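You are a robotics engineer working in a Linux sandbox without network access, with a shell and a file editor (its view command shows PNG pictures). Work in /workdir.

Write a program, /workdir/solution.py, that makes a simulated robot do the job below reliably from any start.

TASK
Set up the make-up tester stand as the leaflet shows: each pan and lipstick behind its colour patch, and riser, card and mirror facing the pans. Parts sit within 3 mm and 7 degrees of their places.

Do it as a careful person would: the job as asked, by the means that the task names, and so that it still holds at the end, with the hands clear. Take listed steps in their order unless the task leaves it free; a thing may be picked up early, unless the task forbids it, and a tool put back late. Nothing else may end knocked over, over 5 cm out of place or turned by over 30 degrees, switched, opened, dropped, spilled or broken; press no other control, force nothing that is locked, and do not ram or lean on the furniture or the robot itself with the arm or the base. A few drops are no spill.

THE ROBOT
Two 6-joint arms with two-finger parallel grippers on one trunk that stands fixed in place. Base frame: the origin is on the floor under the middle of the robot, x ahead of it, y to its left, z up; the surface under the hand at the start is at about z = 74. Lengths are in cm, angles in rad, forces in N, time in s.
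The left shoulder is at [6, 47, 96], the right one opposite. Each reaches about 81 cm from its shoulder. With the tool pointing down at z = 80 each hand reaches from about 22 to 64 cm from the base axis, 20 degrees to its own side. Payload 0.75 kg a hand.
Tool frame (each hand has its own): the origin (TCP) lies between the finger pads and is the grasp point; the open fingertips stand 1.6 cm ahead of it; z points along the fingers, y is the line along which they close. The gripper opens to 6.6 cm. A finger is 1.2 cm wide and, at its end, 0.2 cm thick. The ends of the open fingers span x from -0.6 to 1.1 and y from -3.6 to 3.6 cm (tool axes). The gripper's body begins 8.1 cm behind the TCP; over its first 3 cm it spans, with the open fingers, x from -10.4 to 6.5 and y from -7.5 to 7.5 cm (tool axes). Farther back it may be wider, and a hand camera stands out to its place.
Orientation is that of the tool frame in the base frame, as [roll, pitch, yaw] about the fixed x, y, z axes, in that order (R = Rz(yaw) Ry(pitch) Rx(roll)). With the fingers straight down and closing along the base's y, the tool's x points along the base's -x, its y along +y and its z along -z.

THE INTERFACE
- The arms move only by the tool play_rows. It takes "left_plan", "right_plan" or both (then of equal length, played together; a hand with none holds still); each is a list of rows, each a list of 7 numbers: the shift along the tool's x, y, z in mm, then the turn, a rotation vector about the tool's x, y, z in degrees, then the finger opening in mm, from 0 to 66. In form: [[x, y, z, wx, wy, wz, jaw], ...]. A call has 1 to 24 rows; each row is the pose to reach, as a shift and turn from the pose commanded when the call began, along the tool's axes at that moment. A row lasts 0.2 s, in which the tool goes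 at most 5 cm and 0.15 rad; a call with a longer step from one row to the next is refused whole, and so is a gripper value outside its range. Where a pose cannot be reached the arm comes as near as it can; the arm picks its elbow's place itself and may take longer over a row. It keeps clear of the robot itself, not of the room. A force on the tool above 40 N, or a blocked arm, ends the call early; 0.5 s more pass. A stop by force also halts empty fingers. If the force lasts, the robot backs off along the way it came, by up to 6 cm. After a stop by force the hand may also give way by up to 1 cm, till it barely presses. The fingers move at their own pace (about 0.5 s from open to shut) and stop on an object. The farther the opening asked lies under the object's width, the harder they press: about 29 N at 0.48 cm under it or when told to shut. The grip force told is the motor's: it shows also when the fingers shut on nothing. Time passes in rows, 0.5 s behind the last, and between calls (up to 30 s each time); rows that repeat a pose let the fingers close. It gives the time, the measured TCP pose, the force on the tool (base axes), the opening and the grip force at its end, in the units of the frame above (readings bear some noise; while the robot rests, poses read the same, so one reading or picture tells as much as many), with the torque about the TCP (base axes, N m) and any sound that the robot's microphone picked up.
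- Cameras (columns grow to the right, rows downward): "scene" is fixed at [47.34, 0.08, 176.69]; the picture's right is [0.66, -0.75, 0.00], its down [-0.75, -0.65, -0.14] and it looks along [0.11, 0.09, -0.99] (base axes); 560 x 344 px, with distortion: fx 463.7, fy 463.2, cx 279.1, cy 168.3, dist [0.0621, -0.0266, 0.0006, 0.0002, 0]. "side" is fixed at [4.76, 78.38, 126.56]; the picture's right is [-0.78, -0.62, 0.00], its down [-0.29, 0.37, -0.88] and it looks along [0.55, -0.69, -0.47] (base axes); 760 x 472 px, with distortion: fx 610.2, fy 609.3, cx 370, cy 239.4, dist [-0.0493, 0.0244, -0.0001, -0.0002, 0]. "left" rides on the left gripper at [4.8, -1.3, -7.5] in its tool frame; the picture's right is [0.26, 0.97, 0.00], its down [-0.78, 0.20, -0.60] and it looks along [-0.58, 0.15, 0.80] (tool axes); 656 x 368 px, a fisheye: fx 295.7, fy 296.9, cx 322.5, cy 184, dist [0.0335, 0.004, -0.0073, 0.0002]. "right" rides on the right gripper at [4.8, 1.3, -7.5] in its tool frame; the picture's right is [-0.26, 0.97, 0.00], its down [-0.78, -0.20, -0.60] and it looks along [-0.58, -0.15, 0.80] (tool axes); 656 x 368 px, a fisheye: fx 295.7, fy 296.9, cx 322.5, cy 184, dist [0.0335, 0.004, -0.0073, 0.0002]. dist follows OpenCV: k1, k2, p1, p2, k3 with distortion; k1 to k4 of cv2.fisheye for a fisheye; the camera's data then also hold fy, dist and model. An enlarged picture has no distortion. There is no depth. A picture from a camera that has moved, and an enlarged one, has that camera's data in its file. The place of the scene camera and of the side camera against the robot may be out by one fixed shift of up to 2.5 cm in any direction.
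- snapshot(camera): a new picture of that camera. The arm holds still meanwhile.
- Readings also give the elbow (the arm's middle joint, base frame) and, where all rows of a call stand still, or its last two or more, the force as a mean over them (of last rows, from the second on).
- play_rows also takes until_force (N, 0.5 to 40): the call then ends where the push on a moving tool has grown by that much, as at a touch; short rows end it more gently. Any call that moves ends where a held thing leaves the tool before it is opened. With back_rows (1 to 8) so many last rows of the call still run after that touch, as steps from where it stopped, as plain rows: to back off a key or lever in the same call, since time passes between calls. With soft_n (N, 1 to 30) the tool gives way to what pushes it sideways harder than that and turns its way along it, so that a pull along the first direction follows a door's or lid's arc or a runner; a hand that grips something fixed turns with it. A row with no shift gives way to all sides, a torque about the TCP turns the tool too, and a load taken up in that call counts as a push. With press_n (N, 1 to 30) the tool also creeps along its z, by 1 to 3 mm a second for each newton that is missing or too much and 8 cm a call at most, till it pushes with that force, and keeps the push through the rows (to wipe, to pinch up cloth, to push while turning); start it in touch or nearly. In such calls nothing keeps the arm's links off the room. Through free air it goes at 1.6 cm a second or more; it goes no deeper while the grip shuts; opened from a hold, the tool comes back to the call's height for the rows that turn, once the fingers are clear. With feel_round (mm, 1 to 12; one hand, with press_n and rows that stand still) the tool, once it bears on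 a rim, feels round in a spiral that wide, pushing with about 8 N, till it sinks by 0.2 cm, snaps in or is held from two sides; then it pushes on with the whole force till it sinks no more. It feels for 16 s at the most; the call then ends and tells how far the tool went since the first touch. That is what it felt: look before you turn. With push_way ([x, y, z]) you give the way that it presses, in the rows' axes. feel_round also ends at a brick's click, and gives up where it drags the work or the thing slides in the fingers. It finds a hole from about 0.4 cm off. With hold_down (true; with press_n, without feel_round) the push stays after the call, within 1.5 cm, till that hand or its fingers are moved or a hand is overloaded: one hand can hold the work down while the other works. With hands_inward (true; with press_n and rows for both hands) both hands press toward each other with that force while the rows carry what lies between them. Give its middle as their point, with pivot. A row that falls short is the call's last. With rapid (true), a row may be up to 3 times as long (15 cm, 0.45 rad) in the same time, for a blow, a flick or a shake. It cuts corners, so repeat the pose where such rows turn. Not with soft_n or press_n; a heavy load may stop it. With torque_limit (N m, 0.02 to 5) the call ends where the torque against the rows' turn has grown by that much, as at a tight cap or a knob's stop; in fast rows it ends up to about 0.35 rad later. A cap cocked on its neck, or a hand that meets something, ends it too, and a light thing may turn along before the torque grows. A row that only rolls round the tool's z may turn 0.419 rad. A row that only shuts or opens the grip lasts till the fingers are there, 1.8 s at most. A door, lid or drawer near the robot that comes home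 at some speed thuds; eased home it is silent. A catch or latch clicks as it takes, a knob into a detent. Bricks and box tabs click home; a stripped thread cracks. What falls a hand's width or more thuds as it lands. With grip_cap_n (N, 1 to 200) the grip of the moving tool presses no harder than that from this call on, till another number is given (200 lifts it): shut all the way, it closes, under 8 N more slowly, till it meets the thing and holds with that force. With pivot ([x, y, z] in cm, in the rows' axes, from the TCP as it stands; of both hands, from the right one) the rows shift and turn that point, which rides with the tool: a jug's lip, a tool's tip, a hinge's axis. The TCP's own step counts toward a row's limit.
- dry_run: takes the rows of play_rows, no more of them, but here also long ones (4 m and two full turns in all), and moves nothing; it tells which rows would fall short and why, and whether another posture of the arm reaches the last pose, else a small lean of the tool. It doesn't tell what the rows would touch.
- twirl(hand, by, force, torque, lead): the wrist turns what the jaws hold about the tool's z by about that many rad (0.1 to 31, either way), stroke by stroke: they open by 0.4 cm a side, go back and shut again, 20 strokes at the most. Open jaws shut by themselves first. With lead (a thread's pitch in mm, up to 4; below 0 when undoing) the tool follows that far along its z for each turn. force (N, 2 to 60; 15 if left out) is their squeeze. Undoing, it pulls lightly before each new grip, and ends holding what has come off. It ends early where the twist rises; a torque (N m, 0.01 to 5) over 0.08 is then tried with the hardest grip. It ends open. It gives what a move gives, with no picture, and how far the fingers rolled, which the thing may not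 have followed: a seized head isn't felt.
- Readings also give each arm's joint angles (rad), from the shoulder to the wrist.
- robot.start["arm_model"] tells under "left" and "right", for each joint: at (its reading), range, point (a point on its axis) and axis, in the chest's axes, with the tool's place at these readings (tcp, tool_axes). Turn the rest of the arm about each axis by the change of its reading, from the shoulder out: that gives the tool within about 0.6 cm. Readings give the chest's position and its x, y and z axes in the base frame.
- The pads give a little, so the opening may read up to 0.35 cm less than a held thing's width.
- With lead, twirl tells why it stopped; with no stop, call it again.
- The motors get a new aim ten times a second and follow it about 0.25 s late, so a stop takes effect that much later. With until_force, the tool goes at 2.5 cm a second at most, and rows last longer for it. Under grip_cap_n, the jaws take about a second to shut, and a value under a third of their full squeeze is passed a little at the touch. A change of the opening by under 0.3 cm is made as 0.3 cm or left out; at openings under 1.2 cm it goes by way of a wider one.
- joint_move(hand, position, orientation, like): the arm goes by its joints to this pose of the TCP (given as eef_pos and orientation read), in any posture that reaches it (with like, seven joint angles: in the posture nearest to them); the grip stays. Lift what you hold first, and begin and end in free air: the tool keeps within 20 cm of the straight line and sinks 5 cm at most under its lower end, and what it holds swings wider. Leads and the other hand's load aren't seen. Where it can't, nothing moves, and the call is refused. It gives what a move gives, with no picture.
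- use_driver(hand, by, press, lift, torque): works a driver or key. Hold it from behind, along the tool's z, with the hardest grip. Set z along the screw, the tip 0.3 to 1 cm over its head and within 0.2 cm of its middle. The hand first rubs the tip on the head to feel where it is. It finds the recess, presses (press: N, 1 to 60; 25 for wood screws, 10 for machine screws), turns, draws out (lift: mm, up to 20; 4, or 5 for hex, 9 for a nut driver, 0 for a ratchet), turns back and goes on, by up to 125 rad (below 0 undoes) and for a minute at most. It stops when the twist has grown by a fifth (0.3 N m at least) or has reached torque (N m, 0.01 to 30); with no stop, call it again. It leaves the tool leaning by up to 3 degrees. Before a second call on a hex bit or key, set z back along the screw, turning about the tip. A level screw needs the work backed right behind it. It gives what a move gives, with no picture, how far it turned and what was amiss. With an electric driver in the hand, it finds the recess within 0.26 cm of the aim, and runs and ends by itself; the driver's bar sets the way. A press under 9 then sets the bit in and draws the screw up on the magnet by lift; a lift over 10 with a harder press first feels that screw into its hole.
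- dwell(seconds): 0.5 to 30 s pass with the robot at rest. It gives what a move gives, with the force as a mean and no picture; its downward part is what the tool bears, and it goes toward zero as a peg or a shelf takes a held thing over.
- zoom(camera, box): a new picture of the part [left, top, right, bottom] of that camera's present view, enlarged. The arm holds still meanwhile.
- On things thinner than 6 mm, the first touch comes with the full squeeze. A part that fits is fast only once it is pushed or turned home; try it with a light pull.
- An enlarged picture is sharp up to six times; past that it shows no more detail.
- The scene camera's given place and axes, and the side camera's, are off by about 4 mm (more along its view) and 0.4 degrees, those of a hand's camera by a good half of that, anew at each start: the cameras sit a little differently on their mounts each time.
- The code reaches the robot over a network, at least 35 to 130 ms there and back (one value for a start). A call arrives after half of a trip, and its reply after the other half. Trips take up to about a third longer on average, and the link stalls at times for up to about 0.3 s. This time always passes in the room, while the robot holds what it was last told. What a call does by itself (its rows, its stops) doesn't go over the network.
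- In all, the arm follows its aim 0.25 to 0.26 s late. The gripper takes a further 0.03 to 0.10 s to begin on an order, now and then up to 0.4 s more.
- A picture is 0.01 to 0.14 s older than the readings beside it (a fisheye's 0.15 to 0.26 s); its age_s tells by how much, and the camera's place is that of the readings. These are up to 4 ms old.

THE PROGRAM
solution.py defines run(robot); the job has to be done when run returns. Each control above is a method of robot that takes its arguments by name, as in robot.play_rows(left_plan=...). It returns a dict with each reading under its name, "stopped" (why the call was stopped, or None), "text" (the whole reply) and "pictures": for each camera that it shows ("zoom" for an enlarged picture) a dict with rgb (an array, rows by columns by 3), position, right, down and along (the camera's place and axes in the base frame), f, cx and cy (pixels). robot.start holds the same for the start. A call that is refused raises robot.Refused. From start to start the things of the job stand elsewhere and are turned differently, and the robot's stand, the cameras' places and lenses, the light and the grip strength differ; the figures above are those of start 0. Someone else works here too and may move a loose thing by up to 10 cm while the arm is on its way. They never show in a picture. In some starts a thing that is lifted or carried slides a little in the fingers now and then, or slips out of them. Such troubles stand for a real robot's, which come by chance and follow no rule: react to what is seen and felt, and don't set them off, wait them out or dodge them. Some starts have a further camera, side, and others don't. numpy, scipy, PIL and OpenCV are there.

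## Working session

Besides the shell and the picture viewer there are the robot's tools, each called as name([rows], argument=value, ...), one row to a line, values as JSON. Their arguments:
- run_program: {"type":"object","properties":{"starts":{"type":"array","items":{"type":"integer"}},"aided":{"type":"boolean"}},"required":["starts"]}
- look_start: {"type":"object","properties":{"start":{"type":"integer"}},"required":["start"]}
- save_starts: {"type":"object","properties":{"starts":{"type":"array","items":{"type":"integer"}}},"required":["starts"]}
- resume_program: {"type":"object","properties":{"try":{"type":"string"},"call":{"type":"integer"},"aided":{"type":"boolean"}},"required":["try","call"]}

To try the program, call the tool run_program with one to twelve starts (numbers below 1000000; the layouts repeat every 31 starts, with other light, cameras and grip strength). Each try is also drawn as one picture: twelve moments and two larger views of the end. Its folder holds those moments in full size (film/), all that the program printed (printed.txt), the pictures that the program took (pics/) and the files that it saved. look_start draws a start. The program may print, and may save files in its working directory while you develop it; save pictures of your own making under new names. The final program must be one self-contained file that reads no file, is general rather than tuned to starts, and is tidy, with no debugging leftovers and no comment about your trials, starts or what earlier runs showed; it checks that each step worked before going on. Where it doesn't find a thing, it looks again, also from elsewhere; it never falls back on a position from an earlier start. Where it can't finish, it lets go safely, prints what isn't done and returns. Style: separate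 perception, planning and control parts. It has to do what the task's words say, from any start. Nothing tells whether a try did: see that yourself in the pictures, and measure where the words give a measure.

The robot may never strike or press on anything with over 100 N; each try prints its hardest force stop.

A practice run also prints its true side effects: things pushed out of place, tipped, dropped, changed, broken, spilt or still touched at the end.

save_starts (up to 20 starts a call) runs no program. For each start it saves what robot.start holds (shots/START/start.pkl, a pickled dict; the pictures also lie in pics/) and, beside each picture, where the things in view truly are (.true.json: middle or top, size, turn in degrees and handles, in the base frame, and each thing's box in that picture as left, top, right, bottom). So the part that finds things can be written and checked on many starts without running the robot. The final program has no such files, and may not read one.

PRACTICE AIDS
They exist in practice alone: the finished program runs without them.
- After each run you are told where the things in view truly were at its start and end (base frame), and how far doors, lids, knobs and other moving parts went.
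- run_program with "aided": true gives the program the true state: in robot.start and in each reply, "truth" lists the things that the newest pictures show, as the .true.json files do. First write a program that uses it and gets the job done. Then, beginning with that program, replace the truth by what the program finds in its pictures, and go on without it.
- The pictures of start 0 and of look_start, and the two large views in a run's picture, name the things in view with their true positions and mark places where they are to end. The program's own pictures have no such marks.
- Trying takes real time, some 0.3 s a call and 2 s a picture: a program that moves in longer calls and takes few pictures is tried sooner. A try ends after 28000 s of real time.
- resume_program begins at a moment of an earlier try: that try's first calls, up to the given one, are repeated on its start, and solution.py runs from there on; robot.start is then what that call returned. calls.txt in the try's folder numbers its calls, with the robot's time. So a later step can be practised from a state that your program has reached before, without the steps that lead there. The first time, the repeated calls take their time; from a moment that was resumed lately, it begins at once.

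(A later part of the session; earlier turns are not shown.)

```bash
cd /workdir && cat src/p00*.py src/p10*.py src/p20*.py src/p25*.py
```

```text
"""Sets up the make-up tester stand in the order of its leaflet."""
import functools
import itertools
import math
from dataclasses import dataclass, field, replace

import cv2
import numpy as np
from scipy.spatial import ConvexHull
from scipy.spatial.transform import Rotation

TABLE_Z = 74.0

# Colour of a top face under white balance, then the range of shading that it shows.
COLOURS = {
    'table': ((0.39, 0.57, 0.58), 0.25, 1.3),
    'glass': ((0.39, 0.57, 0.58), 0.2, 1.3),
    'white': ((1.00, 1.00, 1.00), 0.5, 1.7),
    'shade': ((0.55, 0.58, 0.58), 0.4, 1.35),
    'black': ((0.20, 0.21, 0.21), 0.1, 1.4),
    'brass': ((0.90, 0.78, 0.37), 0.2, 1.5),
    'wood': ((0.85, 0.65, 0.42), 0.25, 1.2),
    'blue': ((0.26, 0.43, 0.77), 0.14, 1.3),
    'brown': ((0.50, 0.34, 0.24), 0.14, 1.3),
    'gold': ((0.92, 0.75, 0.30), 0.14, 1.3),
    'green': ((0.30, 0.63, 0.36), 0.14, 1.3),
    'grey': ((0.49, 0.51, 0.53), 0.14, 1.3),
    'orange': ((0.96, 0.55, 0.25), 0.14, 1.3),
    'pink': ((0.96, 0.65, 0.77), 0.14, 1.3),
    'purple': ((0.52, 0.33, 0.70), 0.14, 1.3),
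    'red': ((0.80, 0.22, 0.24), 0.14, 1.3),
    'rose': ((0.92, 0.50, 0.68), 0.14, 1.3),
    'card': ((0.95, 0.72, 0.82), 0.35, 1.2),
    'blush': ((0.88, 0.56, 0.69), 0.35, 1.2),
    'cream': ((0.92, 0.84, 0.81), 0.35, 1.2),
    'petrol': ((0.20, 0.50, 0.52), 0.25, 1.2),
    'hair': ((0.42, 0.33, 0.27), 0.14, 1.3),
}
COLOUR_INDEX = {name: index for index, name in enumerate(COLOURS)}


# ---------------------------------------------------------------------------
# Geometry: poses are 4 x 4 matrices, lengths are in cm
# ---------------------------------------------------------------------------

def rigid(rotation=None, shift=(0, 0, 0)):
    pose = np.eye(4)
    if rotation is not None:
        pose[:3, :3] = rotation
    pose[:3, 3] = shift
    return pose


def rotation_of(vector):
    return cv2.Rodrigues(np.asarray(vector, float))[0]


def vector_of(rotation):
    return Rotation.from_matrix(rotation[:3, :3]).as_rotvec()


def shifted(x=0.0, y=0.0, z=0.0):
    return rigid(None, (x, y, z))


def turned(axis, degrees):
    return rigid(rotation_of(np.eye(3)['xyz'.index(axis)] * np.radians(degrees)))


def turned_about(point, axis, degrees):
    return shifted(*point) @ turned(axis, degrees) @ shifted(*np.negative(point))


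def standing(x, y, yaw, z=TABLE_Z):
    return shifted(x, y, z) @ turned('z', yaw)


def inverse(pose):
    return rigid(pose[:3, :3].T, -pose[:3, :3].T @ pose[:3, 3])


def carry(pose, points):
    return np.asarray(points, float) @ pose[:3, :3].T + pose[:3, 3]


def twist(six):
    """The pose with the shift six[:3] and the rotation vector six[3:]."""
    return rigid(rotation_of(six[3:]), six[:3])


def six_of(pose):
    return np.r_[pose[:3, 3], vector_of(pose)]


def between(start, end, share):
    turn = rotation_of(share * vector_of(start[:3, :3].T @ end[:3, :3]))
    return rigid(start[:3, :3] @ turn, start[:3, 3] + share * (end[:3, 3] - start[:3, 3]))


def yaw_of(pose):
    return np.degrees(np.arctan2(pose[1, 0] - pose[0, 1], pose[0, 0] + pose[1, 1]))


def levelled(pose, like):
    """The pose like, shifted and turned on the level to where pose is."""
    return shifted(*pose[:2, 3], like[2, 3]) @ turned('z', yaw_of(pose @ inverse(like))) @ rigid(like[:3, :3])


def lean_of(pose):
    return np.degrees(np.arccos(np.clip(pose[2, 2], -1, 1)))


def wrapped(degrees, period=360):
    return (degrees + period / 2) % period - period / 2


def length(vectors):
    return np.linalg.norm(vectors, axis=-1)


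def unit(vectors):
    return vectors / np.maximum(length(vectors), 1e-9)[..., None]


class Solid:
    """A convex body of one colour."""

    def __init__(self, colour, points, outlined=True):
        self.colour, self.outlined = colour, outlined
        self.points = np.asarray(points, float)
        self.hull = ConvexHull(self.points)
        self.planes = np.unique(self.hull.equations.round(6) + 0.0, axis=0)

    def moved(self, pose):
        return Solid(self.colour, carry(pose, self.points), self.outlined)

    def edges(self):
        """Each edge as its two ends and the normals of its two faces."""
        normals = self.hull.equations[:, :3]
        for face, neighbours in enumerate(self.hull.neighbors):
            for corner, other in enumerate(neighbours):
                if other > face and normals[face] @ normals[other] < 0.9999:
                    ends = self.points[np.delete(self.hull.simplices[face], corner)]
                    yield ends[0], ends[1], normals[face], normals[other]


def block(colour, width, depth, low, high, at=(0, 0), outlined=True):
    corners = [(at[0] + a * width / 2, at[1] + b * depth / 2, z)
               for a in (-1, 1) for b in (-1, 1) for z in (low, high)]
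    return Solid(colour, corners, outlined)


def circle(radius, sides=20):
    angles = np.arange(sides) * 2 * np.pi / sides
    return radius * np.column_stack([np.cos(angles), np.sin(angles)])


def lathed(colour, profile, at=(0, 0), outlined=True):
    """A round body about an upright axis; profile lists (radius, height)."""
    return Solid(colour, [(*(point + at), z) for radius, z in profile for point in circle(radius)], outlined)


def rectangle(width, depth):
    return np.array([(-1, -1), (1, -1), (1, 1), (-1, 1)]) * (width / 2, depth / 2)


class Mark:
    """A flat convex outline on a face: a print or a hole. It lies in the x-y plane of its pose."""

    def __init__(self, colour, ground, outline, pose):
        self.colour, self.ground = colour, ground
        self.points = carry(pose, np.column_stack([outline, np.zeros(len(outline))]))
        self.outline, self.pose, self.normal = outline, pose, pose[:3, 2]

    def moved(self, pose):
        return Mark(self.colour, self.ground, self.outline, pose @ self.pose)


class Shape:
    """Solids and marks, with points sampled along all their edges."""

    def __init__(self, solids, marks=(), step=0.25):
        self.solids, self.marks = list(solids), list(marks)
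        rows = []
        for solid in self.solids:
            if solid.outlined:
                rows += [(*edge, solid.colour, None) for edge in solid.edges()]
        for mark in self.marks:
            for start, end in zip(mark.points, np.roll(mark.points, -1, axis=0)):
                outward = unit(np.cross(end - start, mark.normal))
                rows.append((start, end, mark.normal, outward, mark.colour, mark.ground))
        samples = []
        for start, end, first, second, colour, ground in rows:
            count = max(1, round(length(end - start) / step))
            for share in (np.arange(count) + 0.5) / count:
                samples.append([*(start + share * (end - start)), *unit(end - start), *first, *second,
                                COLOUR_INDEX[colour], COLOUR_INDEX.get(ground, -1)])
        samples = np.array(samples).reshape(-1, 14)
        self.edge_points, self.edge_ways, self.first, self.second = np.split(samples[:, :12], 4, axis=1)
        self.inner, self.outer = samples[:, 12:].T.astype(int)
        self.points = np.vstack([solid.points for solid in self.solids])
        low, high = self.points.min(0), self.points.max(0)
        self.middle, self.radius = (low + high) / 2, length(high - low) / 2
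        self.planes = np.vstack([solid.planes for solid in self.solids])
        self.first_planes = np.cumsum([0, *(len(solid.planes) for solid in self.solids[:-1])])
        self.areas = np.array([solid.hull.area * (solid.outlined + 1e-6) for solid in self.solids])
        self.fillers = self.scattered(120)

    def scattered(self, count):
        """Points strewn through the solids."""
        random = np.random.default_rng(0)
        solids = [self.solids[index] for index in random.choice(len(self.solids), count, p=self.areas / self.areas.sum())]
        weights = [random.dirichlet(np.full(len(solid.points), 2 / len(solid.points))) for solid in solids]
        return np.array([(0.85 * weight + 0.15 / len(weight)) @ solid.points for weight, solid in zip(weights, solids)])

    def probes(self):
        """The corners, and points about half a centimetre apart along all edges."""
        points = np.vstack([self.points, *(np.linspace(start, end, int(length(end - start) / 0.5) + 2)
                                           for solid in self.solids for start, end, _, _ in solid.edges())])
        return points[np.unique(np.round(points / 0.3), axis=0, return_index=True)[1]]

    def first_hit(self, origin, rays):
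        """How far along each ray (of unit length) the shape is met, and the colour there."""
        depth, colour = np.full(len(rays), np.inf), np.full(len(rays), -1)
        along = rays @ (self.middle - origin)
        near = np.flatnonzero(length(self.middle - origin) ** 2 - along ** 2 < self.radius ** 2)
        for solid in self.solids if len(near) else ():
            slope = rays[near] @ solid.planes[:, :3].T
            slope[np.abs(slope) < 1e-12] = 1e-12
            reach = -(solid.planes[:, :3] @ origin + solid.planes[:, 3]) / slope
            entry = np.where(slope < 0, reach, 0).max(1)
            hit = (entry > 0) & (entry < np.where(slope > 0, reach, np.inf).min(1)) & (entry < depth[near])
            depth[near[hit]], colour[near[hit]] = entry[hit], COLOUR_INDEX[solid.colour]
        for mark in self.marks if len(near) else ():
            height = (origin - mark.points[0]) @ mark.normal
            if height > 0:
                reach = height / np.maximum(-rays[near] @ mark.normal, 1e-9)
                inward = np.cross(mark.normal, np.roll(mark.points, -1, axis=0) - mark.points)
                inside = (origin + reach[:, None] * rays[near]) @ inward.T > (mark.points * inward).sum(1)
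                colour[near[inside.all(1) & (np.abs(reach - depth[near]) < 0.05)]] = COLOUR_INDEX[mark.colour]
        return depth, colour

    def distance(self, points):
        """A lower bound of the least distance of the points from the shape; below 0 if one is inside."""
        heights = self.planes[:, :3] @ points.T + self.planes[:, 3:]
        return np.maximum.reduceat(heights, self.first_planes).min()


def gap_between(shape, pose, other, other_pose, within=3.0):
    """About the gap between two bodies, as far as it is less than within."""
    relative = inverse(other_pose) @ pose
    middle = carry(relative, shape.middle[None])
    if length(middle[0] - other.middle) > shape.radius + other.radius + within \
            or other.distance(middle) > shape.radius + within:
        return within
    gap = min(within, other.distance(carry(relative, shape.probes)))
    if gap < other.radius:
        gap = min(gap, shape.distance(carry(inverse(relative), other.probes)))
    return gap


# ---------------------------------------------------------------------------
# The kit. A part's x runs to the right and its y to the back, as seen from its front.
# ---------------------------------------------------------------------------

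PLATE_TOP = 1.6
COLUMNS = (-9.5, -5.5, -1.5, 2.5)
PAN_ROWS = ((-1.1, ('pink', 'purple', 'blue', 'green')), (-5.6, ('grey', 'gold', 'orange', 'brown')))
LIPSTICK_ROW = ('red', 'rose', 'orange', 'purple')
RISER_AT, SLOT_AT, SOCKET_AT = (-3.5, 3.5), (-3.5, 7.0), (8.6, 3.6)
BIG_TUBE_AT, SMALL_TUBE_AT = (6.8, -4.8), (10.3, -2.2)


def white_block(width, depth, low, high, at=(0, 0)):
    """Only the top of a white block stands out; its sides fade into their shadow."""
    return block('white', width, depth, high - 0.02, high, at), block('shade', width, depth, low, high - 0.02, at, False)


def base_shape():
    solids = [*white_block(24, 16.4, 0, PLATE_TOP), *white_block(13, 1.5, PLATE_TOP, 3.0, SLOT_AT),
              block('brass', 2.35, 2.35, PLATE_TOP, 3.57, SOCKET_AT),
              lathed('brass', [(0.94, PLATE_TOP), (0.94, 4.2)], BIG_TUBE_AT),
              lathed('brass', [(0.74, PLATE_TOP), (0.74, 4.2)], SMALL_TUBE_AT)]
    solids += [lathed('brass', [(0.35, PLATE_TOP), (0.35, 2.2), (0.2, 2.4)], (RISER_AT[0] + side, RISER_AT[1]))
               for side in (-6, 6)]
    marks = [Mark(colour, 'white', rectangle(2.4, 0.55), shifted(x, y - 1.9, PLATE_TOP + 0.005))
             for y, colours in PAN_ROWS for x, colour in zip(COLUMNS, colours)]
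    return Shape(solids, marks)


def pan_shape(colour):
    return Shape([block(colour, 2.67, 2.67, 0, 1.45)], step=0.12)


def lipstick_shape(colour):
    return Shape([block(colour, 1.86, 1.86, 0, 4.14), lathed('brass', [(0.735, 4.14), (0.735, 5.55)]),
                  lathed(colour, [(0.61, 5.55), (0.61, 6.3), (0.43, 7.0), (0.15, 7.3)])], step=0.15)


def riser_shape():
    marks = [Mark(colour, 'black', rectangle(2.03, 1.15), shifted(x - RISER_AT[0], -1.705, 1.75) @ turned('x', 90))
             for x, colour in zip(COLUMNS, LIPSTICK_ROW)]
    return Shape([block('black', 16, 3.4, 0, 2.78)], marks)


def card_shape():
    corners = rectangle(12, 13) + (0, 6.5)
    prints = [('card', corners)]
    for colour, radius, middle in (('blush', 4.85, (-3.65, 1.65)), ('cream', 4.05, (4.05, 1.35))):
        blob = np.clip(circle(radius, 40) + middle, corners[0], corners[2])
        prints.append((colour, blob[ConvexHull(blob).vertices]))
    return Shape([block('white', 12, 0.3, 0, 13)],
                 [Mark(colour, 'white', outline, shifted(y=-0.155) @ turned('x', 90)) for colour, outline in prints])


def mirror_shape():
    disc = [(x, side * 0.325, 9.9 + z) for side in (-1, 1) for x, z in circle(2.88, 32)]
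    marks = [Mark(colour, 'brass', circle(2.6, 32), turned('z', yaw) @ shifted(0, -0.33, 9.9) @ turned('x', 90))
             for colour, yaw in (('glass', 0), ('card', 180))]
    return Shape([block('brass', 0.8, 0.8, 0, 7.05), Solid('brass', disc)], marks, step=0.15)


def big_brush_shape():
    return Shape([lathed('pink', [(0.6, 0), (0.6, 7.8)]), lathed('brass', [(0.64, 7.8), (0.64, 9.8)]),
                  lathed('hair', [(0.64, 9.8), (1.14, 10.6), (1.27, 11.5), (1.0, 12.4), (0.3, 12.9)])], step=0.15)


def slim_brush_shape():
    return Shape([lathed('petrol', [(0.38, 0), (0.38, 8.8)]), lathed('brass', [(0.43, 8.8), (0.43, 10.8)]),
                  lathed('hair', [(0.43, 10.8), (0.47, 11.6), (0.15, 12.5)])], step=0.15)


def holder_shape():
    return Shape([block('wood', 15.6, 3.96, 0, 3.0)])


def foot_shape():
    return Shape([block('wood', 10, 4, 0, 0.6), block('wood', 10, 1.6, 0.6, 2.4)])


def leaflet_shape():
    return Shape([block('white', 42, 0.3, low, high, (0, 0.15), high < 20).moved(turned('x', -15))
                  for low, high in ((0.1, 3), (3, 12), (12, 31.2))], step=0.5)


TABLE = (Shape([block('table', 200, 200, -3, 0, outlined=False)]), shifted(50, 0, TABLE_Z))
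WALL = Shape([block('white', 120, 2, 0, 60, (0, 14.5), False)])
TRUNK = (Shape([block('black', 34, 130, 0, 11, outlined=False)]), shifted(2, 0, TABLE_Z))
FOREARM = Shape([block('black', 5.5, 5.5, -26, 2.5, outlined=False)])
SPOT = Shape([lathed('table', [(3.2, 0.5), (3.2, 4)], outlined=False)])
FINGERTIP, WIDEST = np.array([0.38, 0.0, 1.7]), 6.6


@functools.lru_cache(maxsize=2)
def palm_shape(side):
    """The gripper without its fingers, in the tool's axes; side is the sign of the camera's y."""
    return Shape([block('black', 5.4, 15, -11, -8.1, (0.15, 0), False),
                  block('black', 2.8, 2.8, -9.7, -6.9, (5.3, 1.4 * side), False),
                  block('black', 5.6, 6, -14, -8.1, (-7.8, 0), False),
                  block('black', 10, 6, -14, -10, (-2, 0), False), block('black', 6, 6, -22, -11, outlined=False)])


@functools.lru_cache(maxsize=64)
def finger_shape(opening):
    """Both fingers in the tool's axes; only their wedges are outlined."""
    solids = []
    for side in (-1, 1):
        wedge = [(x, y, 1.7) for x in (-0.12, 0.88) for y in (0.027, 0.196)]
        wedge += [(x, y, -3.5) for x in (-1.22, 1.98) for y in (0.497, 2.27)]
        root = [(x, y, z) for x, z in ((-1.3, -3.4), (2.1, -3.4), (-2.2, -4.2), (2.95, -4.2), (-2.2, -8.1), (2.4, -8.1),
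                                       (2.95, -5.4)) for y in (0.49, 2.55)]
        solids += [Solid('black', [(x, side * (opening / 2 + y), z) for x, y, z in corners], corners is wedge)
                   for corners in (wedge, root)]
    return Shape(solids, step=0.15)


class Thing:
    """Something in the room. It lies at offset from its parent: another thing, an arm, or None for the world."""
    done = False

    def __init__(self, name, shape, period=360, parent=None, offset=None):
        self.name, self.shape, self.period = name, shape, period
        self.parent, self.offset = parent, offset
        self.doubt, self.play, self.yaws = 0.1, 2, np.arange(0, period, 15 if shape.radius < 5 else 7.5)
        self.confirmed, self.sought, self.front_evidence, self.lost_at = False, False, 0.0, None

    @property
    def pose(self):
        if self.parent is None:
            return self.offset
        return None if self.parent.pose is None else self.parent.pose @ self.offset

    def put(self, pose, parent=None):
        self.parent, self.offset = parent, pose if parent is None else inverse(parent.pose) @ pose

    def lose(self):
        self.lost_at, self.parent, self.offset, self.sought = self.place, None, None, False

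    @property
    def place(self):
        """Where it is, or was last known to be."""
        return self.root.lost_at if self.pose is None else self.pose[:3, 3]

    @property
    def expected(self):
        """The pose from which a fit starts."""
        return self.pose

    @property
    def root(self):
        """The thing that stands on the table and bears this one."""
        return self.parent.root if isinstance(self.parent, Thing) else self

    @property
    def spread(self):
        """How far it may lie on its parent from where it is known, in its own axes. In a hole it may lean by play."""
        turn = math.degrees(self.doubt / max(self.shape.radius, 3))
        if self.parent is None:
            return spread(self.doubt, self.doubt, rz=turn)
        return spread(self.doubt, self.doubt, 0.07, self.play, 1.5, max(turn, 1.5) * (self.period > 45))

    @property
    def turns(self):
        """The turns after which it looks the same."""
        return [turned('z', yaw) for yaw in range(0, 360, self.period)]


@dataclass(eq=False)
class Seat:
    """A place for a part: a pose in the axes of host, or of the world if that is None, sunk in by depth.

    slant tells by how many degrees the part is meant to lean there, within the play of its hole.
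    """
    host: Thing
    offset: np.ndarray
    depth: float = 0.0
    slant: float = 0.0

    @property
    def pose(self):
        return self.offset if self.host is None else self.host.pose @ self.offset

    def turned(self, turn):
        return Seat(self.host, self.offset @ turn, self.depth)

    def slanted(self, degrees):
        return Seat(self.host, self.offset @ turned('x', degrees), self.depth, abs(degrees))

    def raised(self, height):
        """The part's pose when drawn up by height: along its own axis out of a hole, straight up off a top."""
        return self.pose @ shifted(z=height) if self.depth else shifted(z=height) @ self.pose


@dataclass(eq=False)
class Grasp:
    """A pose of the tool in a part's axes, and the part's width there.

    A part beyond an upright grasp is approached with a lean (degrees about its x) and tipped toward the robot.
    """
    pose: np.ndarray
    width: float
    cost: float
    lean: float = 0.0

    @property
    def opening(self):
        """How wide the fingers are on their way in."""
        return min(self.width + 2 + 4.4 * abs(math.sin(math.radians(self.lean))), WIDEST)

    def entry(self):
        """The tool's pose in the axes of the part before that is tipped."""
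        return turned_about(carry(self.pose, FINGERTIP), 'x', self.lean) @ self.pose

    def tipping(self):
        return turned_about((0, -2 * np.sign(self.lean), -1), 'x', 0.62 * self.lean)


def grasp_at(tip, heading, tilt, width, cost):
    """The fingertips at tip, closing across heading and pointing along it by tilt from straight down."""
    pose = shifted(*tip) @ turned('z', heading) @ turned('y', 180 - tilt) @ shifted(*-FINGERTIP)
    return Grasp(pose, width, cost)


def low_grasps(height, width, tilts, best_tilt, headings=(0,)):
    """Grasps on a part's upright axis with the fingers' lowest corner at height."""
    return [grasp_at((0, 0, height + 0.5 * abs(math.sin(math.radians(tilt)))), heading, tilt, width,
                     abs(tilt - best_tilt) / 40 + 0.5 * (tilt < 0)) for heading in headings for tilt in tilts]


def card_grasps():
    upright = [grasp_at((x, 0, z), heading, tilt, 0.3, abs(x) / 12 + (11.1 - z) / 10 + abs(tilt) / 120)
               for x in (-4.5, -2.5, 0, 2.5, 4.5) for z in (11.1, 8.6) for heading in (0, 180) for tilt in range(-90, 91, 15)]
    return upright + [Grasp(grasp.pose, grasp.width, grasp.cost + 0.5 + abs(lean) / 15, lean)
                      for grasp in upright if carry(grasp.pose, FINGERTIP)[2] > 11 and grasp.pose[2, 2] < -0.6
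                      for lean in range(-42, 43, 7) if lean]


def mirror_grasps():
    on_stem = [grasp_at((0, 0, z), heading, tilt, 0.8, abs(tilt - 45) / 60 + abs(z - 5) / 5)
               for z in (4, 5, 6) for heading in (0, 90, 180, 270) for tilt in (-75, -60, -45, *range(35, 90, 7))]
    on_disc = [grasp_at(carry(turned('z', heading) @ turned('y', -tilt), (0, 0, 0.8)) + (0, 0, 9.9), heading, tilt,
                        0.65, 0.5 + abs(tilt) / 120) for heading in (0, 180) for tilt in range(-90, 91, 15)]
    return on_stem + on_disc


def brush_grasps(width):
    return [grasp_at((0, 0, z), 0, tilt, width, abs(tilt - 40) / 60 + abs(z - 5) / 6 + 0.5 * (tilt < 0))
            for z in (4, 5, 6, 7.3) for tilt in (-60, -45, *range(30, 80, 6))]


class Part(Thing):
    """A thing that belongs at the seat home. One that cannot stand alone waits at the seat stand."""

    def __init__(self, name, shape, period, grasps, home, stand=None):
        super().__init__(name, shape, period, *((stand.host, stand.offset) if stand else ()))
        self.grasps, self.home, self.stand = grasps, home, stand
        self.slants, self.failed, self.seated = (0,), set(), None

    @property
    def done(self):
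        return self.seated is not None and self.parent is self.home.host

    @property
    def expected(self):
        return rigid(self.pose[:3, :3], self.seated.pose[:3, 3]) if self.done else self.pose

    @property
    def seat(self):
        """Where it rests now."""
        depth = max([seat.depth for seat in (self.home, self.stand) if seat and seat.host is self.parent], default=0)
        return Seat(self.parent, self.offset, depth)


class Scene:
    """All things of the job, with the parts in the leaflet's order."""

    def __init__(self):
        base, leaflet = Thing('base', base_shape()), Thing('leaflet', leaflet_shape())
        holder, foot = Thing('holder', holder_shape()), Thing('foot', foot_shape())
        pans = [Part(f'{colour} pan', pan_shape(colour), 90, low_grasps(0.62, 2.67, range(-25, 41, 5), 15),
                     Seat(base, shifted(x, y, PLATE_TOP - 0.5), 0.5))
                for y, colours in PAN_ROWS for x, colour in reversed(list(zip(COLUMNS, colours)))]
        riser = Part('riser', riser_shape(), 360, low_grasps(1.0, 3.4, range(-45, 46, 5), 10, (0, 180)),
                     Seat(base, shifted(*RISER_AT, PLATE_TOP), 0.8))
        card = Part('card', card_shape(), 360, card_grasps(), Seat(base, shifted(*SLOT_AT, 2.0), 1.0),
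                    Seat(foot, shifted(0, 0, 1.0), 1.4))
        lipsticks = [Part(f'{colour} lipstick', lipstick_shape(colour), 90, low_grasps(2.3, 1.86, range(-40, 61, 5), 25),
                          Seat(riser, shifted(x - RISER_AT[0], 0, 1.38), 1.4))
                     for x, colour in reversed(list(zip(COLUMNS, LIPSTICK_ROW)))]
        mirror = Part('mirror', mirror_shape(), 360, mirror_grasps(), Seat(base, shifted(*SOCKET_AT, 1.8), 1.77),
                      Seat(holder, shifted(4.7, 0, 0.4), 2.6))
        brushes = [Part('big brush', big_brush_shape(), 18, brush_grasps(1.2),
                        Seat(base, shifted(*BIG_TUBE_AT, PLATE_TOP), 2.6), Seat(holder, shifted(-5.5, 0, 0.4), 2.6)),
                   Part('slim brush', slim_brush_shape(), 18, brush_grasps(0.76),
                        Seat(base, shifted(*SMALL_TUBE_AT, PLATE_TOP), 2.6), Seat(holder, shifted(-1.0, 0, 0.4), 2.6))]
        base.doubt, leaflet.yaws, card.play, card.slants = 0, np.arange(-105, -74, 5), 4, range(-9, 10, 3)
        self.base, self.leaflet, self.card, self.trodden = base, leaflet, card, {}
        self.parts = [*pans, riser, card, *lipsticks, mirror, *brushes]
        self.things = [base, leaflet, holder, foot, *self.parts]

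    @property
    def missing(self):
        return [thing for thing in self.things if thing.parent is None and thing.pose is None]

    def settle(self, thing, pose):
        """Notes that a thing stands on the table at pose, and so that there is table under it."""
        thing.put(pose)
        thing.doubt, thing.confirmed = 0.6 * (thing is not self.base), thing in (self.base, self.leaflet)
        for one in (thing, *self.load(thing)):
            one.front_evidence = 0.0
        self.trodden[thing] = carry(pose, thing.shape.solids[0].points)[:, :2]

    def load(self, thing):
        """All things that sit in this one."""
        return [one for child in self.things if child.parent is thing for one in (child, *self.load(child))]

    def assembly(self, thing):
        """The shape of a thing together with all that sits in it."""
        solids, marks = list(thing.shape.solids), list(thing.shape.marks)
        for child in self.things:
            if child.parent is thing:
                inner = self.assembly(child)
                solids += [solid.moved(child.offset) for solid in inner.solids]
                marks += [mark.moved(child.offset) for mark in inner.marks]
        return thing.shape if len(solids) == len(thing.shape.solids) else Shape(solids, marks)

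    def standing(self, without=()):
        """The things whose place is known and that no hand holds."""
        return [thing for thing in self.things if thing not in without and thing.pose is not None and thing.root.parent is None]

    def bodies(self, without=()):
        return [(thing.shape, thing.pose) for thing in self.standing(without)]
```

```bash
cd /workdir && cat src/p50*.py
```

```text
# ---------------------------------------------------------------------------
# Planning
# ---------------------------------------------------------------------------

STANDOFF, HOVER, RELEASE_ROOM = 6.0, 2.0, 0.7
MEETING_AT = (40, 0, 99)
BLOCKED = 100.0


def room_bodies(scene, without=()):
    """All that stands in the way. Parts at their places count as upright, since they give way within their play."""
    wall = [] if scene.leaflet.pose is None else [(WALL, scene.leaflet.pose)]
    return [TABLE, TRUNK, *wall, *((thing.shape, thing.seated.pose if thing.done else thing.pose) for thing in scene.standing(without))]


class Obstacles:
    """Bodies to keep clear of."""

    def __init__(self, bodies):
        self.bodies = bodies
        self.middles = np.array([carry(pose, shape.middle) for shape, pose in bodies])
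        self.radii = np.array([shape.radius for shape, _ in bodies])

    def crowding(self, shape, pose, least, ample):
        """A cost for each body that comes nearer to the shape than ample; BLOCKED if nearer than least."""
        near = length(self.middles - carry(pose, shape.middle)) < self.radii + shape.radius + ample
        gaps = np.array([gap_between(shape, pose, *self.bodies[index], ample) for index in np.flatnonzero(near)])
        return (((ample - gaps) / (ample - least)) ** 2 + BLOCKED * (gaps < least)).sum()

    def hand_cost(self, arm, tool, opening, finger_room=(0.02, 0.7)):
        return (self.crowding(finger_shape(round(opening, 1)), tool, *finger_room)
                + self.crowding(palm_shape(arm.chain.side), tool, 0.4, 2.5))

    def arm_cost(self, arm, joints, opening, finger_room=(0.02, 0.7)):
        forearm, tool = arm.calibration.frames(joints)
        return self.hand_cost(arm, tool, opening, finger_room) + self.crowding(FOREARM, forearm, 1, 3)


def strain(arm, tools):
    """A cost of coming near the joints' limits at these poses of the tool; BLOCKED if one is out of reach."""
    room = math.inf
    for tool in tools:
        room = min(room, arm.chain.room(arm.calibration.solve(tool)))
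        if room < 0:
            return BLOCKED
    return 8 * max(0.35 - room, 0) ** 2


class Stop:
    """An arm picks a part up from a seat, or sets it down there."""

    def __init__(self, arm, grasp, seat, picking, obstacles):
        self.arm, self.grasp, self.seat, self.obstacles = arm, grasp, seat, obstacles
        self.opening = grasp.opening if picking else grasp.width + RELEASE_ROOM
        entry, holding = (seat.pose @ grasp.entry, seat.turned(grasp.tipping)) if picking else (seat.pose @ grasp.pose, seat)
        self.tools = [entry, holding.raised(seat.depth + HOVER) @ grasp.pose, entry @ shifted(z=-STANDOFF)]
        self.strain = strain(arm, self.tools) + seat.slant / 4

    def cost(self):
        cost = self.strain
        for tool, opening, weight in zip(self.tools, (self.opening, self.grasp.width, self.opening), (1, 0.5, 0.5)):
            if cost < BLOCKED:
                crowding = self.obstacles.arm_cost(self.arm, self.arm.calibration.solve(tool), opening)
                cost += crowding if crowding >= BLOCKED else weight * crowding
        return cost


@dataclass
class Hold:
    """An arm holds the part already."""
    arm: object
    grasp: Grasp
    strain = cost = 0.0


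def stops(hands, part, seat, picking, obstacles):
    """For each (arm, grasp) of hands that reaches the seat, its stops: one for each way in which the part may lie there."""
    seats = [seat.turned(turn) for turn in part.turns]
    if not picking:
        seats = [one.slanted(slant) for one in seats for slant in part.slants]
    every = {hand: [Stop(*hand, one, picking, obstacles) for one in seats] for hand in hands}
    return {hand: near for hand, options in every.items() if (near := [stop for stop in options if stop.strain < BLOCKED])}


def cheapest(options, trials=60):
    """The cost and the steps of the cheapest of options, which lists (fixed cost, steps); BLOCKED and None if none is free."""
    best, best_cost = None, BLOCKED
    for bound, fixed, steps in sorted(((fixed + sum(step.strain for step in steps), fixed, steps)
                                       for fixed, steps in options), key=lambda entry: entry[0]):
        trials -= best is not None
        if bound >= best_cost or trials < 0:
            break
        cost = fixed
        for step in steps:
            cost += step.cost if cost < best_cost else 0
        if cost < best_cost:
            best, best_cost = steps, cost
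    return best_cost, best


def direct_leg(picks, places, trials=60):
    """The best pick and place with the same arm and grasp."""
    return cheapest([(grasp.cost, (pick, place)) for arm, grasp in picks
                     for pick in picks[arm, grasp] for place in places.get((arm, grasp), ())], trials)


def free_stops(options, count=50):
    """The best free stop of each arm and grasp, for the cheapest of them."""
    best = (cheapest([(0, (stop,)) for stop in some], 2)[1] for some in options.values())
    return sorted((steps[0] for steps in best if steps), key=lambda stop: stop.cost + stop.grasp.cost)[:count]


def free_spots(scene, obstacles, cost):
    """The places on the table with room for a part, the cheapest first."""
    table = ConvexHull(np.vstack(list(scene.trodden.values()))).equations
    spots = [spot for spot in np.mgrid[24:84:2.5, -36:60:2.5].reshape(2, -1).T if (table[:, :2] @ spot + table[:, 2]).max() < -1.5]
    return (spot for spot in sorted(spots, key=cost) if obstacles.crowding(SPOT, standing(*spot, 0), 0.1, 0.2) == 0)


def table_leg(scene, part, picks, places, obstacles):
    """The best pick and place that leave the part on the table where it can be taken straight to its place."""
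    def remoteness(spot):
        return 0.1 * length(spot - part.pose[:2, 3]) + sum(
            min((max(length(spot - arm.chain.shoulder[:2]) - 50, 0) ** 2 / 20 for arm, _ in hands), default=0)
            for hands in (picks, places))

    best_cost, best = BLOCKED, None
    for count, spot in enumerate(itertools.islice(free_spots(scene, obstacles, remoteness), 12)):
        for yaw in range(count * 20 % 45, part.period, 45):
            seat = Seat(None, standing(*spot, yaw))
            if obstacles.crowding(part.shape, seat.raised(0.6), 0.3, 0.5) == 0:
                first, leg = direct_leg(picks, stops(picks, part, seat, False, obstacles), 5)
                second = direct_leg(stops(places, part, seat, True, obstacles), places, 5)[0] if leg else 0
                if first + second < best_cost:
                    best_cost, best = first + second, leg
        if best_cost < 1.5 + 0.5 * count:
            break
    return best_cost, best


def shedding(scene, arm):
    """A pose of the tool in which its load, as it hangs now, just touches a free spot of the table; or None."""
    part, obstacles = arm.load, Obstacles(room_bodies(scene))
    x, y, _ = carry(part.pose, part.shape.middle)
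    drop = TABLE_Z + 0.1 - carry(part.pose, part.shape.points)[:, 2].min()
    for spot in free_spots(scene, obstacles, lambda spot: length(spot - (x, y))):
        tool = shifted(*spot - (x, y), drop) @ arm.pose
        if strain(arm, [tool, shifted(z=HOVER) @ tool]) + obstacles.hand_cost(arm, tool, arm.grasp.width + RELEASE_ROOM) \
                + obstacles.crowding(part.shape, tool @ part.offset, 0.05, 0.1) < BLOCKED:
            return tool
    return None


class Meeting:
    """The arm of one stop hands a part over to that of another, which takes it turned about its axis by turn."""
    strain = 0.0

    def __init__(self, give, take, turn, poses, strains):
        self.give, self.take, self.turn, self.poses, self.strains = give, take, turn, poses, strains
        self.pose = None

    def cost(self):
        give, take = self.give, self.take
        cost = 0
        for back in (0, STANDOFF / 2):
            for staying, moving, frame in ((give, take, self.turn), (take, give, inverse(self.turn))):
                hand = Obstacles([(shape, staying.grasp.pose)
                                  for shape in (finger_shape(round(staying.grasp.width, 1)), palm_shape(staying.arm.chain.side))])
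                tool = frame @ moving.grasp.pose @ shifted(z=-back)
                cost += hand.hand_cost(moving.arm, tool, moving.grasp.width + 2, (0.5, 2.5))
                if cost >= BLOCKED:
                    return cost
        costs = (self.strains(give.arm, give.grasp, 0) + self.strains(take.arm, take.grasp, round(yaw_of(self.turn)))
                 + [lean_of(pose) / 60 for pose in self.poses])
        self.pose = self.poses[np.argmin(costs)]
        return cost / 2 + costs.min()


def passing_leg(part, picks, places):
    """The best pick by one arm, place by the other and meeting of the two."""
    poses = [standing(*MEETING_AT[:2], yaw, MEETING_AT[2]) @ turned('x', nod) @ turned('y', sway) @ shifted(*-part.shape.middle)
             for yaw in range(0, 360, 30) for nod in (-35, 0, 35) for sway in (-35, 0, 35)]

    @functools.cache
    def strains(arm, grasp, yaw):
        tools = [pose @ turned('z', yaw) @ grasp.pose for pose in poses]
        return np.array([strain(arm, [tool, tool @ shifted(z=-STANDOFF - 2)]) + 0.1 * abs(arm.calibration.solve(tool)[3])
                         for tool in tools])

    return cheapest([(sum(stop.grasp.cost + stop.cost - stop.strain for stop in (give, take)),
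                      (give, take, Meeting(give, take, turn, poses, strains)))
                     for give, take in itertools.product(free_stops(picks), free_stops(places))
                     if give.arm is not take.arm for turn in part.turns[::2]], 150)


def plan(scene, part, arms):
    """The next steps for a part: a pick or a hold, a place, and maybe a meeting between them. None if there is no way."""
    obstacles = Obstacles(room_bodies(scene, [part, *scene.load(part)]))
    hands = [(arm, grasp) for arm in arms for grasp in part.grasps if (arm, grasp) not in part.failed]
    if part.parent in arms:
        hand = (part.parent, Grasp(inverse(part.offset), part.parent.grasp.width, 0))
        picks = {hand: [Hold(*hand)]}
        hands += [hand] * ((part.parent, part.parent.grasp) not in part.failed)
    else:
        picks = stops(hands, part, part.seat, True, obstacles)
    cost, steps = direct_leg(picks, stops([hand for hand in hands if hand in picks], part, part.home, False, obstacles))
    if cost > 3.5:
        places = stops([(arm, grasp) for arm, grasp in hands if not grasp.lean], part, part.home, False, obstacles)
        other_cost, other = passing_leg(part, picks, places) if part.stand else table_leg(scene, part, picks, places, obstacles)
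        if other_cost + 1.5 < cost:
            cost, steps = other_cost, other
    return cost, steps


def route(arm, goal, obstacles):
    """Postures that lead from where the arm is to the joints goal, raised and drawn back as far as is needed."""
    def aside(joints, rise, back):
        tool = arm.calibration.frames(joints)[1]
        inward = unit((arm.chain.shoulder - tool[:3, 3]) * (1, 1, 0))
        return np.clip(arm.calibration.solve(shifted(*back * inward + (0, 0, rise)) @ tool), *arm.chain.limits.T)

    def cost_at(joints):
        cost = obstacles.arm_cost(arm, joints, arm.width if arm.load else max(arm.width, arm.jaw), (0.1, 1.5))
        if arm.load:
            cost += obstacles.crowding(arm.load.shape, arm.calibration.frames(joints)[1] @ arm.load.offset, 0.2, 1.8)
        return cost

    best, best_cost = None, math.inf
    for rise, back in sorted(itertools.product((0, 3, 6, 10, 15, 21), (0, 5, 11)), key=sum):
        corners = [arm.joints, aside(arm.joints, rise, back), aside(goal, rise, back), goal] if rise + back else [arm.joints, goal]
        cost = 0.04 * (rise + back)
        for joints in (start + share * (end - start) for start, end in zip(corners, corners[1:])
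                       for share in np.linspace(0, 1, int(arm.chain.travel(start, end) / 2.5) + 2)[1:]):
            cost += max(cost_at(joints) - 0.2, 0) if cost < best_cost else 0
        if cost < best_cost:
            best, best_cost = corners[1:], cost
    return best


def viewing(arm, target, distance, slant):
    """The tool's pose from which its camera sees the target, looking down at it by slant from the plumb line."""
    ahead = np.subtract(target, arm.chain.shoulder)
    sight = turned('z', math.degrees(math.atan2(ahead[1], ahead[0]))) @ turned('y', 180 - slant)
    return shifted(*target) @ sight @ shifted(z=-distance) @ turned('y', 12) @ shifted(*-arm.mount[:3, 3])


def watching(arm, eye, target):
    """The tool's pose with its camera at eye and the target in view."""
    x, y, z = np.subtract(target, eye)
    sight = turned('z', math.degrees(math.atan2(y, x))) @ turned('y', math.degrees(math.atan2(math.hypot(x, y), z)))
    return shifted(*eye) @ sight @ turned('y', 15) @ shifted(*-arm.mount[:3, 3])


def fronting(arm, pose, obstacles, otherwise):
    """A pose of the tool, well clear of all things, from which its camera sees the front of a part at pose."""
    for aside in (14, 22, 30, 40):
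        eye = pose[:3, 3] + (-33, -aside * arm.chain.side, 28)
        tool = watching(arm, eye, pose[:3, 3])
        if carry(inverse(pose), eye)[1] < 0 and strain(arm, [tool]) < 0.5 \
                and obstacles.arm_cost(arm, arm.calibration.solve(tool), WIDEST, (5, 6)) < 0.1:
            return tool
    return otherwise
```

```bash
cd /workdir && cat src/p70*.py
```

```text
# ---------------------------------------------------------------------------
# The job
# ---------------------------------------------------------------------------

# Places on the table to look at, each with the slant of the look.
LOOKOUTS = [(51, 36, 35), (48, -8, 36), (58, -14, 40), (40, 14, 40), (56, -22, 42), (42, 36, 35), (40, -6, 35),
            (60, 38, 35), (62, -4, 30), (50, -18, 20), (48, 44, 20), (52, 2, 20), (36, 28, 20), (64, -22, 25)]
ABOVE_MOUTH = 0.35


class Job:
    def __init__(self, robot):
        self.robot, self.scene = robot, Scene()
        self.arms = [Arm(robot, name) for name in ('left', 'right')]

    def other(self, arm):
        return self.arms[arm is self.arms[0]]

    def travel(self, arm, tool):
        goal = np.clip(arm.calibration.solve(tool), *arm.chain.limits.T)
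        arm.sweep(route(arm, goal, Obstacles(room_bodies(self.scene) + self.other(arm).bodies())))

    def park(self, arm, facing=None):
        """Takes the arm aside, to where its camera can watch the base, or the front of a flat part at the pose facing."""
        tool = watching(arm, (31, -40 * arm.chain.side, 108), self.scene.base.place + (0, 0, 4))
        if facing is not None:
            tool = fronting(arm, facing, Obstacles(room_bodies(self.scene) + self.other(arm).bodies()), tool)
        if length(six_of(inverse(arm.pose) @ tool) * (1, 1, 1, 40, 40, 40)) > 4:
            self.travel(arm, tool)

    def take_in(self, view, arm, searches):
        """Brings all that is known up to date with a view; gives the fit of each thing that was expected in it."""
        fits = align(view, arm, self.scene, self.other(arm).bodies(), searches)
        search_all(view, self.scene, riders_of(arm))
        return fits

    def look(self, arm, points=None, searches=NEAR):
        view = arm.view(points)
        return view, self.take_in(view, arm, searches)

    def look_at(self, arm, place, slant):
        """Goes to see a place on the table from some way off."""
        self.park(self.other(arm))
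        self.travel(arm, viewing(arm, (*place[:2], TABLE_Z), 36, slant))
        view, fits = self.look(arm, searches=FAR)
        check_fronts(view, self.scene, [part for part in self.scene.parts if part not in fits or fits[part].good],
                     [*arm.bodies(), *self.other(arm).bodies()])
        return fits

    def look_on_base(self, arm, points=None):
        """A view that is calibrated on the base, as a list; it is empty if the base does not show."""
        for again in (True, False):
            view, fits = self.look(arm, points, NEAR if points is None else (40, *FAR))
            if locked(fits, self.scene):
                return [view]
            if again:
                arm.calibration.distrust()
                anchor(view if points is None else arm.view(), arm, self.scene)
        return []

    def look_twice(self, arm, part):
        """Views of a part on or over the base: from the hand that is at it and, enlarged, from the other one."""
        around = np.array(list(itertools.product((-7, 7), (-7, 7), (-3, 7)))) + part.place
        return self.look_on_base(arm) + self.look_on_base(self.other(arm), around)

    def look_at_load(self, arm, seat=None):
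        """Finds the part in the arm's fingers; over a hole, with the other hand's camera too."""
        part = arm.load
        views = self.look_twice(arm, part) if seat and seat.host else [self.look(arm)[0]]
        if not views:
            raise Trouble('the base does not show')
        return fit_part(views, part, play_in_fingers(part), [*self.scene.bodies(), *arm.bodies(loaded=False)])

    def survey(self):
        """Finds the base, calibrates both arms on it and finds all other things."""
        scene = self.scene
        for arm in self.arms:
            arm.sweep([arm.chain.solve(shifted(20, -58 * arm.chain.side, 102) @ turned('y', 180))])
        plain = self.robot.start['pictures']['scene']
        box = box_around(plain, carry(inverse(camera_pose(plain)), np.clip(WORK_AREA, (36, -10, 0), (74, 44, 200))))
        view = View(self.robot.zoom(camera='scene', box=box)['pictures']['zoom'])
        play = moved_spread(spread(z=1.5, rx=0.3, ry=0.3), inverse(view.pose) @ shifted(*WORK_AREA.mean(0)))
        for thing in (scene.base, scene.leaflet):
            if fit := search(view, scene, thing, camera_spread=play if thing is scene.base else None):
                scene.settle(thing, fit.pose)
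        for arm, slants in zip(self.arms, ((22, 10, 35), (48, 55, 42))):
            for slant in slants:
                target = (52, 15, TABLE_Z) if scene.base.pose is None else scene.base.place
                self.travel(arm, viewing(arm, target, 34, slant))
                view = arm.view()
                if anchor(view, arm, scene):
                    self.take_in(view, arm, NEAR)
                    break
            else:
                raise Trouble('the base was not found')
            self.park(arm)
        self.find_missing()

    def find_missing(self):
        """Looks at one place of the table after the other till all things are found, first where some were lost."""
        scene = self.scene
        near = [(*thing.place[:2], slant) for slant in (35, 20) for thing in scene.missing if thing.place is not None]
        for x, y, slant in near + LOOKOUTS:
            if all(thing.sought for thing in scene.missing):
                return
            self.look_at(self.arms[int(y < 5)], (x, y), slant)
        for thing in scene.missing:
            thing.sought = True

    def find_front(self, part):
        """Looks at a part with a print from several places till it is clear which way it faces."""
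        arms = sorted(self.arms, key=lambda arm: length(part.place - arm.chain.shoulder))
        for slant, arm in zip((42, 42, 30, 52), arms * 2):
            if part.shape.marks and part.pose is not None and part.front_evidence < 0.3:
                self.look_at(arm, part.place, slant)

    def locate(self, arm, part, doubt):
        """Looks at a part that the arm is about to take."""
        holder = part.parent if part.parent in self.arms else None
        loose = part if part.root is self.scene.base else part.root
        loose.doubt = max(loose.doubt, doubt)
        view, fits = self.look(arm)
        if holder:
            others = [*self.scene.bodies(), *arm.bodies(), *holder.bodies(loaded=False)]
            fits[part] = fit_part([view], part, spread(doubt, doubt, doubt, 1.5, 1.5, 1.5), others)
        if part not in fits or not fits[part].good or part.pose is None:
            if holder is None and part.pose is not None:
                loose.lose()
                search_all(view, self.scene, riders_of(arm))
            raise Trouble(f'the {part.name} is not where it was')

    def take(self, arm, part, grasp):
        """Goes to the part and shuts the fingers on it."""
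        arm.jaw = min(grasp.opening + 1, WIDEST)
        for _ in range(3):
            self.travel(arm, part.pose @ grasp.entry @ shifted(z=-STANDOFF))
            self.locate(arm, part, 0.6)
            if length((inverse(arm.pose) @ part.pose @ grasp.entry)[:2, 3]) < 0.7:
                break
        try:
            arm.jaw = grasp.opening
            arm.home_in(part.pose @ grasp.entry @ shifted(z=-1.3 - 1.2 * bool(grasp.lean)), 0.3, 2)
            self.locate(arm, part, 0.3)
            arm.home_in(part.pose @ grasp.entry, 0.13, trust=0.8)
            pose = part.pose @ grasp.tipping
            if grasp.lean:
                arm.straight(pose @ grasp.pose, 0.6, 0.8)
            arm.set_jaw(0)
            if abs(arm.width + 0.07 - grasp.width) > 0.12 + 0.1 * grasp.width:
                raise Trouble(f'the fingers missed the {part.name}')
        except Trouble:
            arm.let_go(grasp.opening)
            raise
        part.put(centred(pose, arm.pose, grasp), arm)
        arm.load, arm.grasp = part, grasp

    def pick(self, part, stop):
        self.park(self.other(stop.arm))
        part.offset = stop.seat.offset
        self.take(stop.arm, part, stop.grasp)
        stop.arm.straight(Seat(None, part.pose, stop.seat.depth).raised(stop.seat.depth + HOVER) @ inverse(part.offset))

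    def hand_over(self, part, meeting):
        giver, taker = meeting.give.arm, meeting.take.arm
        self.park(taker)
        self.travel(giver, meeting.pose @ inverse(part.offset))
        self.look_at_load(giver)
        part.offset = part.offset @ meeting.turn
        self.take(taker, part, meeting.take.grasp)
        giver.let_go(giver.grasp.width + 2, STANDOFF + 2)
        self.park(giver)

    def line_up(self, arm, part, seat):
        """Brings the held part just over the seat, in steps from above so that the joints keep their way."""
        for _ in range(3):
            for height in (1.1, 0.7, ABOVE_MOUTH)[not seat.depth:]:
                arm.straight(seat.raised(seat.depth + height) @ inverse(part.offset))
            if not seat.depth:
                return
            self.look_at_load(arm, seat)
            miss = inverse(seat.pose) @ part.pose
            print('   miss', miss[:3, 3].round(2), np.degrees(vector_of(miss)).round(1))
            if length(miss[:2, 3]) < 0.16 and length(vector_of(miss)) < 0.035:
                return
            arm.straight(seat.raised(seat.depth + 1.5) @ inverse(part.offset))

    def lower(self, arm, part, seat):
        """Lowers the lined-up part; where it bears on the rim, slides it about with a light touch. Tells whether it went in."""
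        def press(aside, *heights):
            arm.glide([seat.raised(height) @ shifted(*aside) @ inverse(part.offset) for height in heights], 0.3, trust=0)
            miss = (inverse(seat.pose) @ part.pose)[:3, 3]
            print('   sunk', np.round(aside, 2), miss.round(2))
            return miss[:2], miss[2]

        entered = max(seat.depth - 0.55, -0.12)
        aside, (place, height) = np.zeros(2), press((0, 0), seat.depth + 0.1, entered)
        toward = unit(carry(inverse(seat.pose), arm.chain.shoulder)[:2])
        for wanted in ([0.05 * toward, *(circle(0.2, 5) @ [toward, toward[::-1] * (-1, 1)])] if seat.depth else ()):
            if height < seat.depth - 0.29:
                break
            aside = aside + wanted - place
            aside = wanted + (aside - wanted) / max(length(aside - wanted) / 0.3, 1)
            place, height = press(aside, entered)
        if seat.depth > 0.6 and height < seat.depth - 0.29:
            place, height = press(0.6 * place, -0.15)
        return height < min(max(0.25, 0.45 * seat.depth), 0.5)

    def set_down(self, part, stop):
        """Brings the held part to the seat and lets go of it there."""
        arm, seat = stop.arm, stop.seat
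        self.travel(arm, seat.raised(seat.depth + HOVER) @ inverse(part.offset))
        if part is self.scene.card:
            self.park(self.other(arm), seat.pose)
        self.look_at_load(arm, seat)
        slide = part.offset @ stop.grasp.pose
        if length(vector_of(slide)) > 0.15 or length(carry(slide, FINGERTIP) - FINGERTIP) > 0.6:
            raise Trouble(f'the {part.name} has slid in the fingers')
        try:
            for _ in range(4):
                self.line_up(arm, part, seat)
                if self.lower(arm, part, seat) and (not part.stand or self.is_in(arm, part, seat)):
                    break
                arm.straight(shifted(z=seat.depth + 1.5 - (part.pose - seat.pose)[2, 3]) @ arm.pose)
                self.look_at_load(arm, seat)
            else:
                part.failed.add((arm, arm.grasp))
                raise Trouble(f'the {part.name} did not go in')
        except Trouble:
            arm.straight(shifted(z=seat.depth + HOVER) @ arm.pose)
            raise
        upright = min(part.turns, key=lambda turn: length(vector_of(inverse(part.home.pose @ turn) @ seat.pose)))
        part.seated = part.home.turned(upright) if seat.host is part.home.host else None
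        part.put(seat.pose, seat.host)
        arm.let_go(stop.opening)
        if part.done:
            self.check_seats([part], self.look_twice(arm, part))

    def is_in(self, arm, part, seat):
        """Looks whether the held part is in its hole."""
        self.look_at_load(arm, seat)
        miss = inverse(seat.pose) @ part.pose
        print('   seen', miss[:3, 3].round(2), np.degrees(vector_of(miss)).round(1))
        return miss[2, 3] < 0.5 * seat.depth and lean_of(miss) < 5

    def check_seats(self, parts, views):
        """Judges from these views whether parts that were let go at their places sit there."""
        hands = [body for arm in self.arms for body in arm.bodies()]
        for part in parts:
            if part.done:
                part.put(part.expected, part.parent)
                fit = fit_part(views, part, spread(0.15, 0.15, 0.2, 3, 3, 3 * (part.period > 45)), [*self.scene.bodies([part]), *hands])
                miss = inverse(part.seated.pose) @ part.pose
                print('   left', part.name, miss[:3, 3].round(2), np.degrees(vector_of(miss)).round(1), f'{fit.share:.2f} {fit.fill:.2f}')
                part.doubt = 0.1

    def shed(self, arm):
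        """Sets the arm's load down on the table."""
        part, tool = arm.load, shedding(self.scene, arm)
        if tool is not None:
            self.travel(arm, shifted(z=HOVER) @ tool)
            arm.straight(tool, trust=0)
        part.lose()
        arm.let_go(arm.grasp.width + RELEASE_ROOM)

    def advance(self, part):
        """Takes a part to its place, or a stage nearer to it."""
        self.find_missing()
        if part.parent not in self.arms and part.pose is not None:
            self.find_front(part)
        if part.pose is None or part.home.host.pose is None:
            raise Trouble(f'the {part.name} or its place was not found')
        cost, steps = plan(self.scene, part, self.arms)
        if steps is None:
            if part.parent in self.arms:
                self.shed(part.parent)
            raise Trouble(f'no way was found for the {part.name}')
        print(part.name, 'cost', round(cost, 2), [(s.arm.name, round(180 - lean_of(s.grasp.pose)), s.grasp.lean) for s in steps[:2]], len(steps), steps[1].seat.slant)
        if isinstance(steps[0], Stop):
            self.pick(part, steps[0])
        for meeting in steps[2:]:
            self.hand_over(part, meeting)
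        self.set_down(part, steps[1])

    def install(self, part):
        """Tries several times to get a part to its place; the hands are empty afterwards."""
        part.root.sought = False
        for _ in range(8):
            if part.done or part.home.host in self.scene.parts and not part.home.host.done:
                break
            try:
                self.advance(part)
            except Trouble as trouble:
                print(f'Trouble: {trouble}.')
        if part.parent in self.arms:
            self.shed(part.parent)


def centred(pose, tool, grasp):
    """Where a part at pose comes to lie when the fingers shut on it: their faces bring its own in line."""
    held = inverse(tool) @ pose
    meant = inverse(grasp.pose)
    point = carry(grasp.pose, FINGERTIP)
    error = vector_of(held[:3, :3] @ meant[:3, :3].T) * (0, 1, 0)
    rotation = rotation_of(error) @ meant[:3, :3]
    return tool @ rigid(rotation, carry(held, point) * (1, 0, 1) - rotation @ point)


def run(robot):
    job = Job(robot)
    try:
        job.survey()
        for part in job.scene.parts:
            job.install(part)
        for arm in job.arms:
            job.park(arm)
    except (Trouble, robot.Refused) as trouble:
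        print(f'Stopped: {trouble}.')
    undone = [part.name for part in job.scene.parts if not part.done]
    print(f"Not in place: {', '.join(undone)}." if undone else 'All parts are in place.')
```

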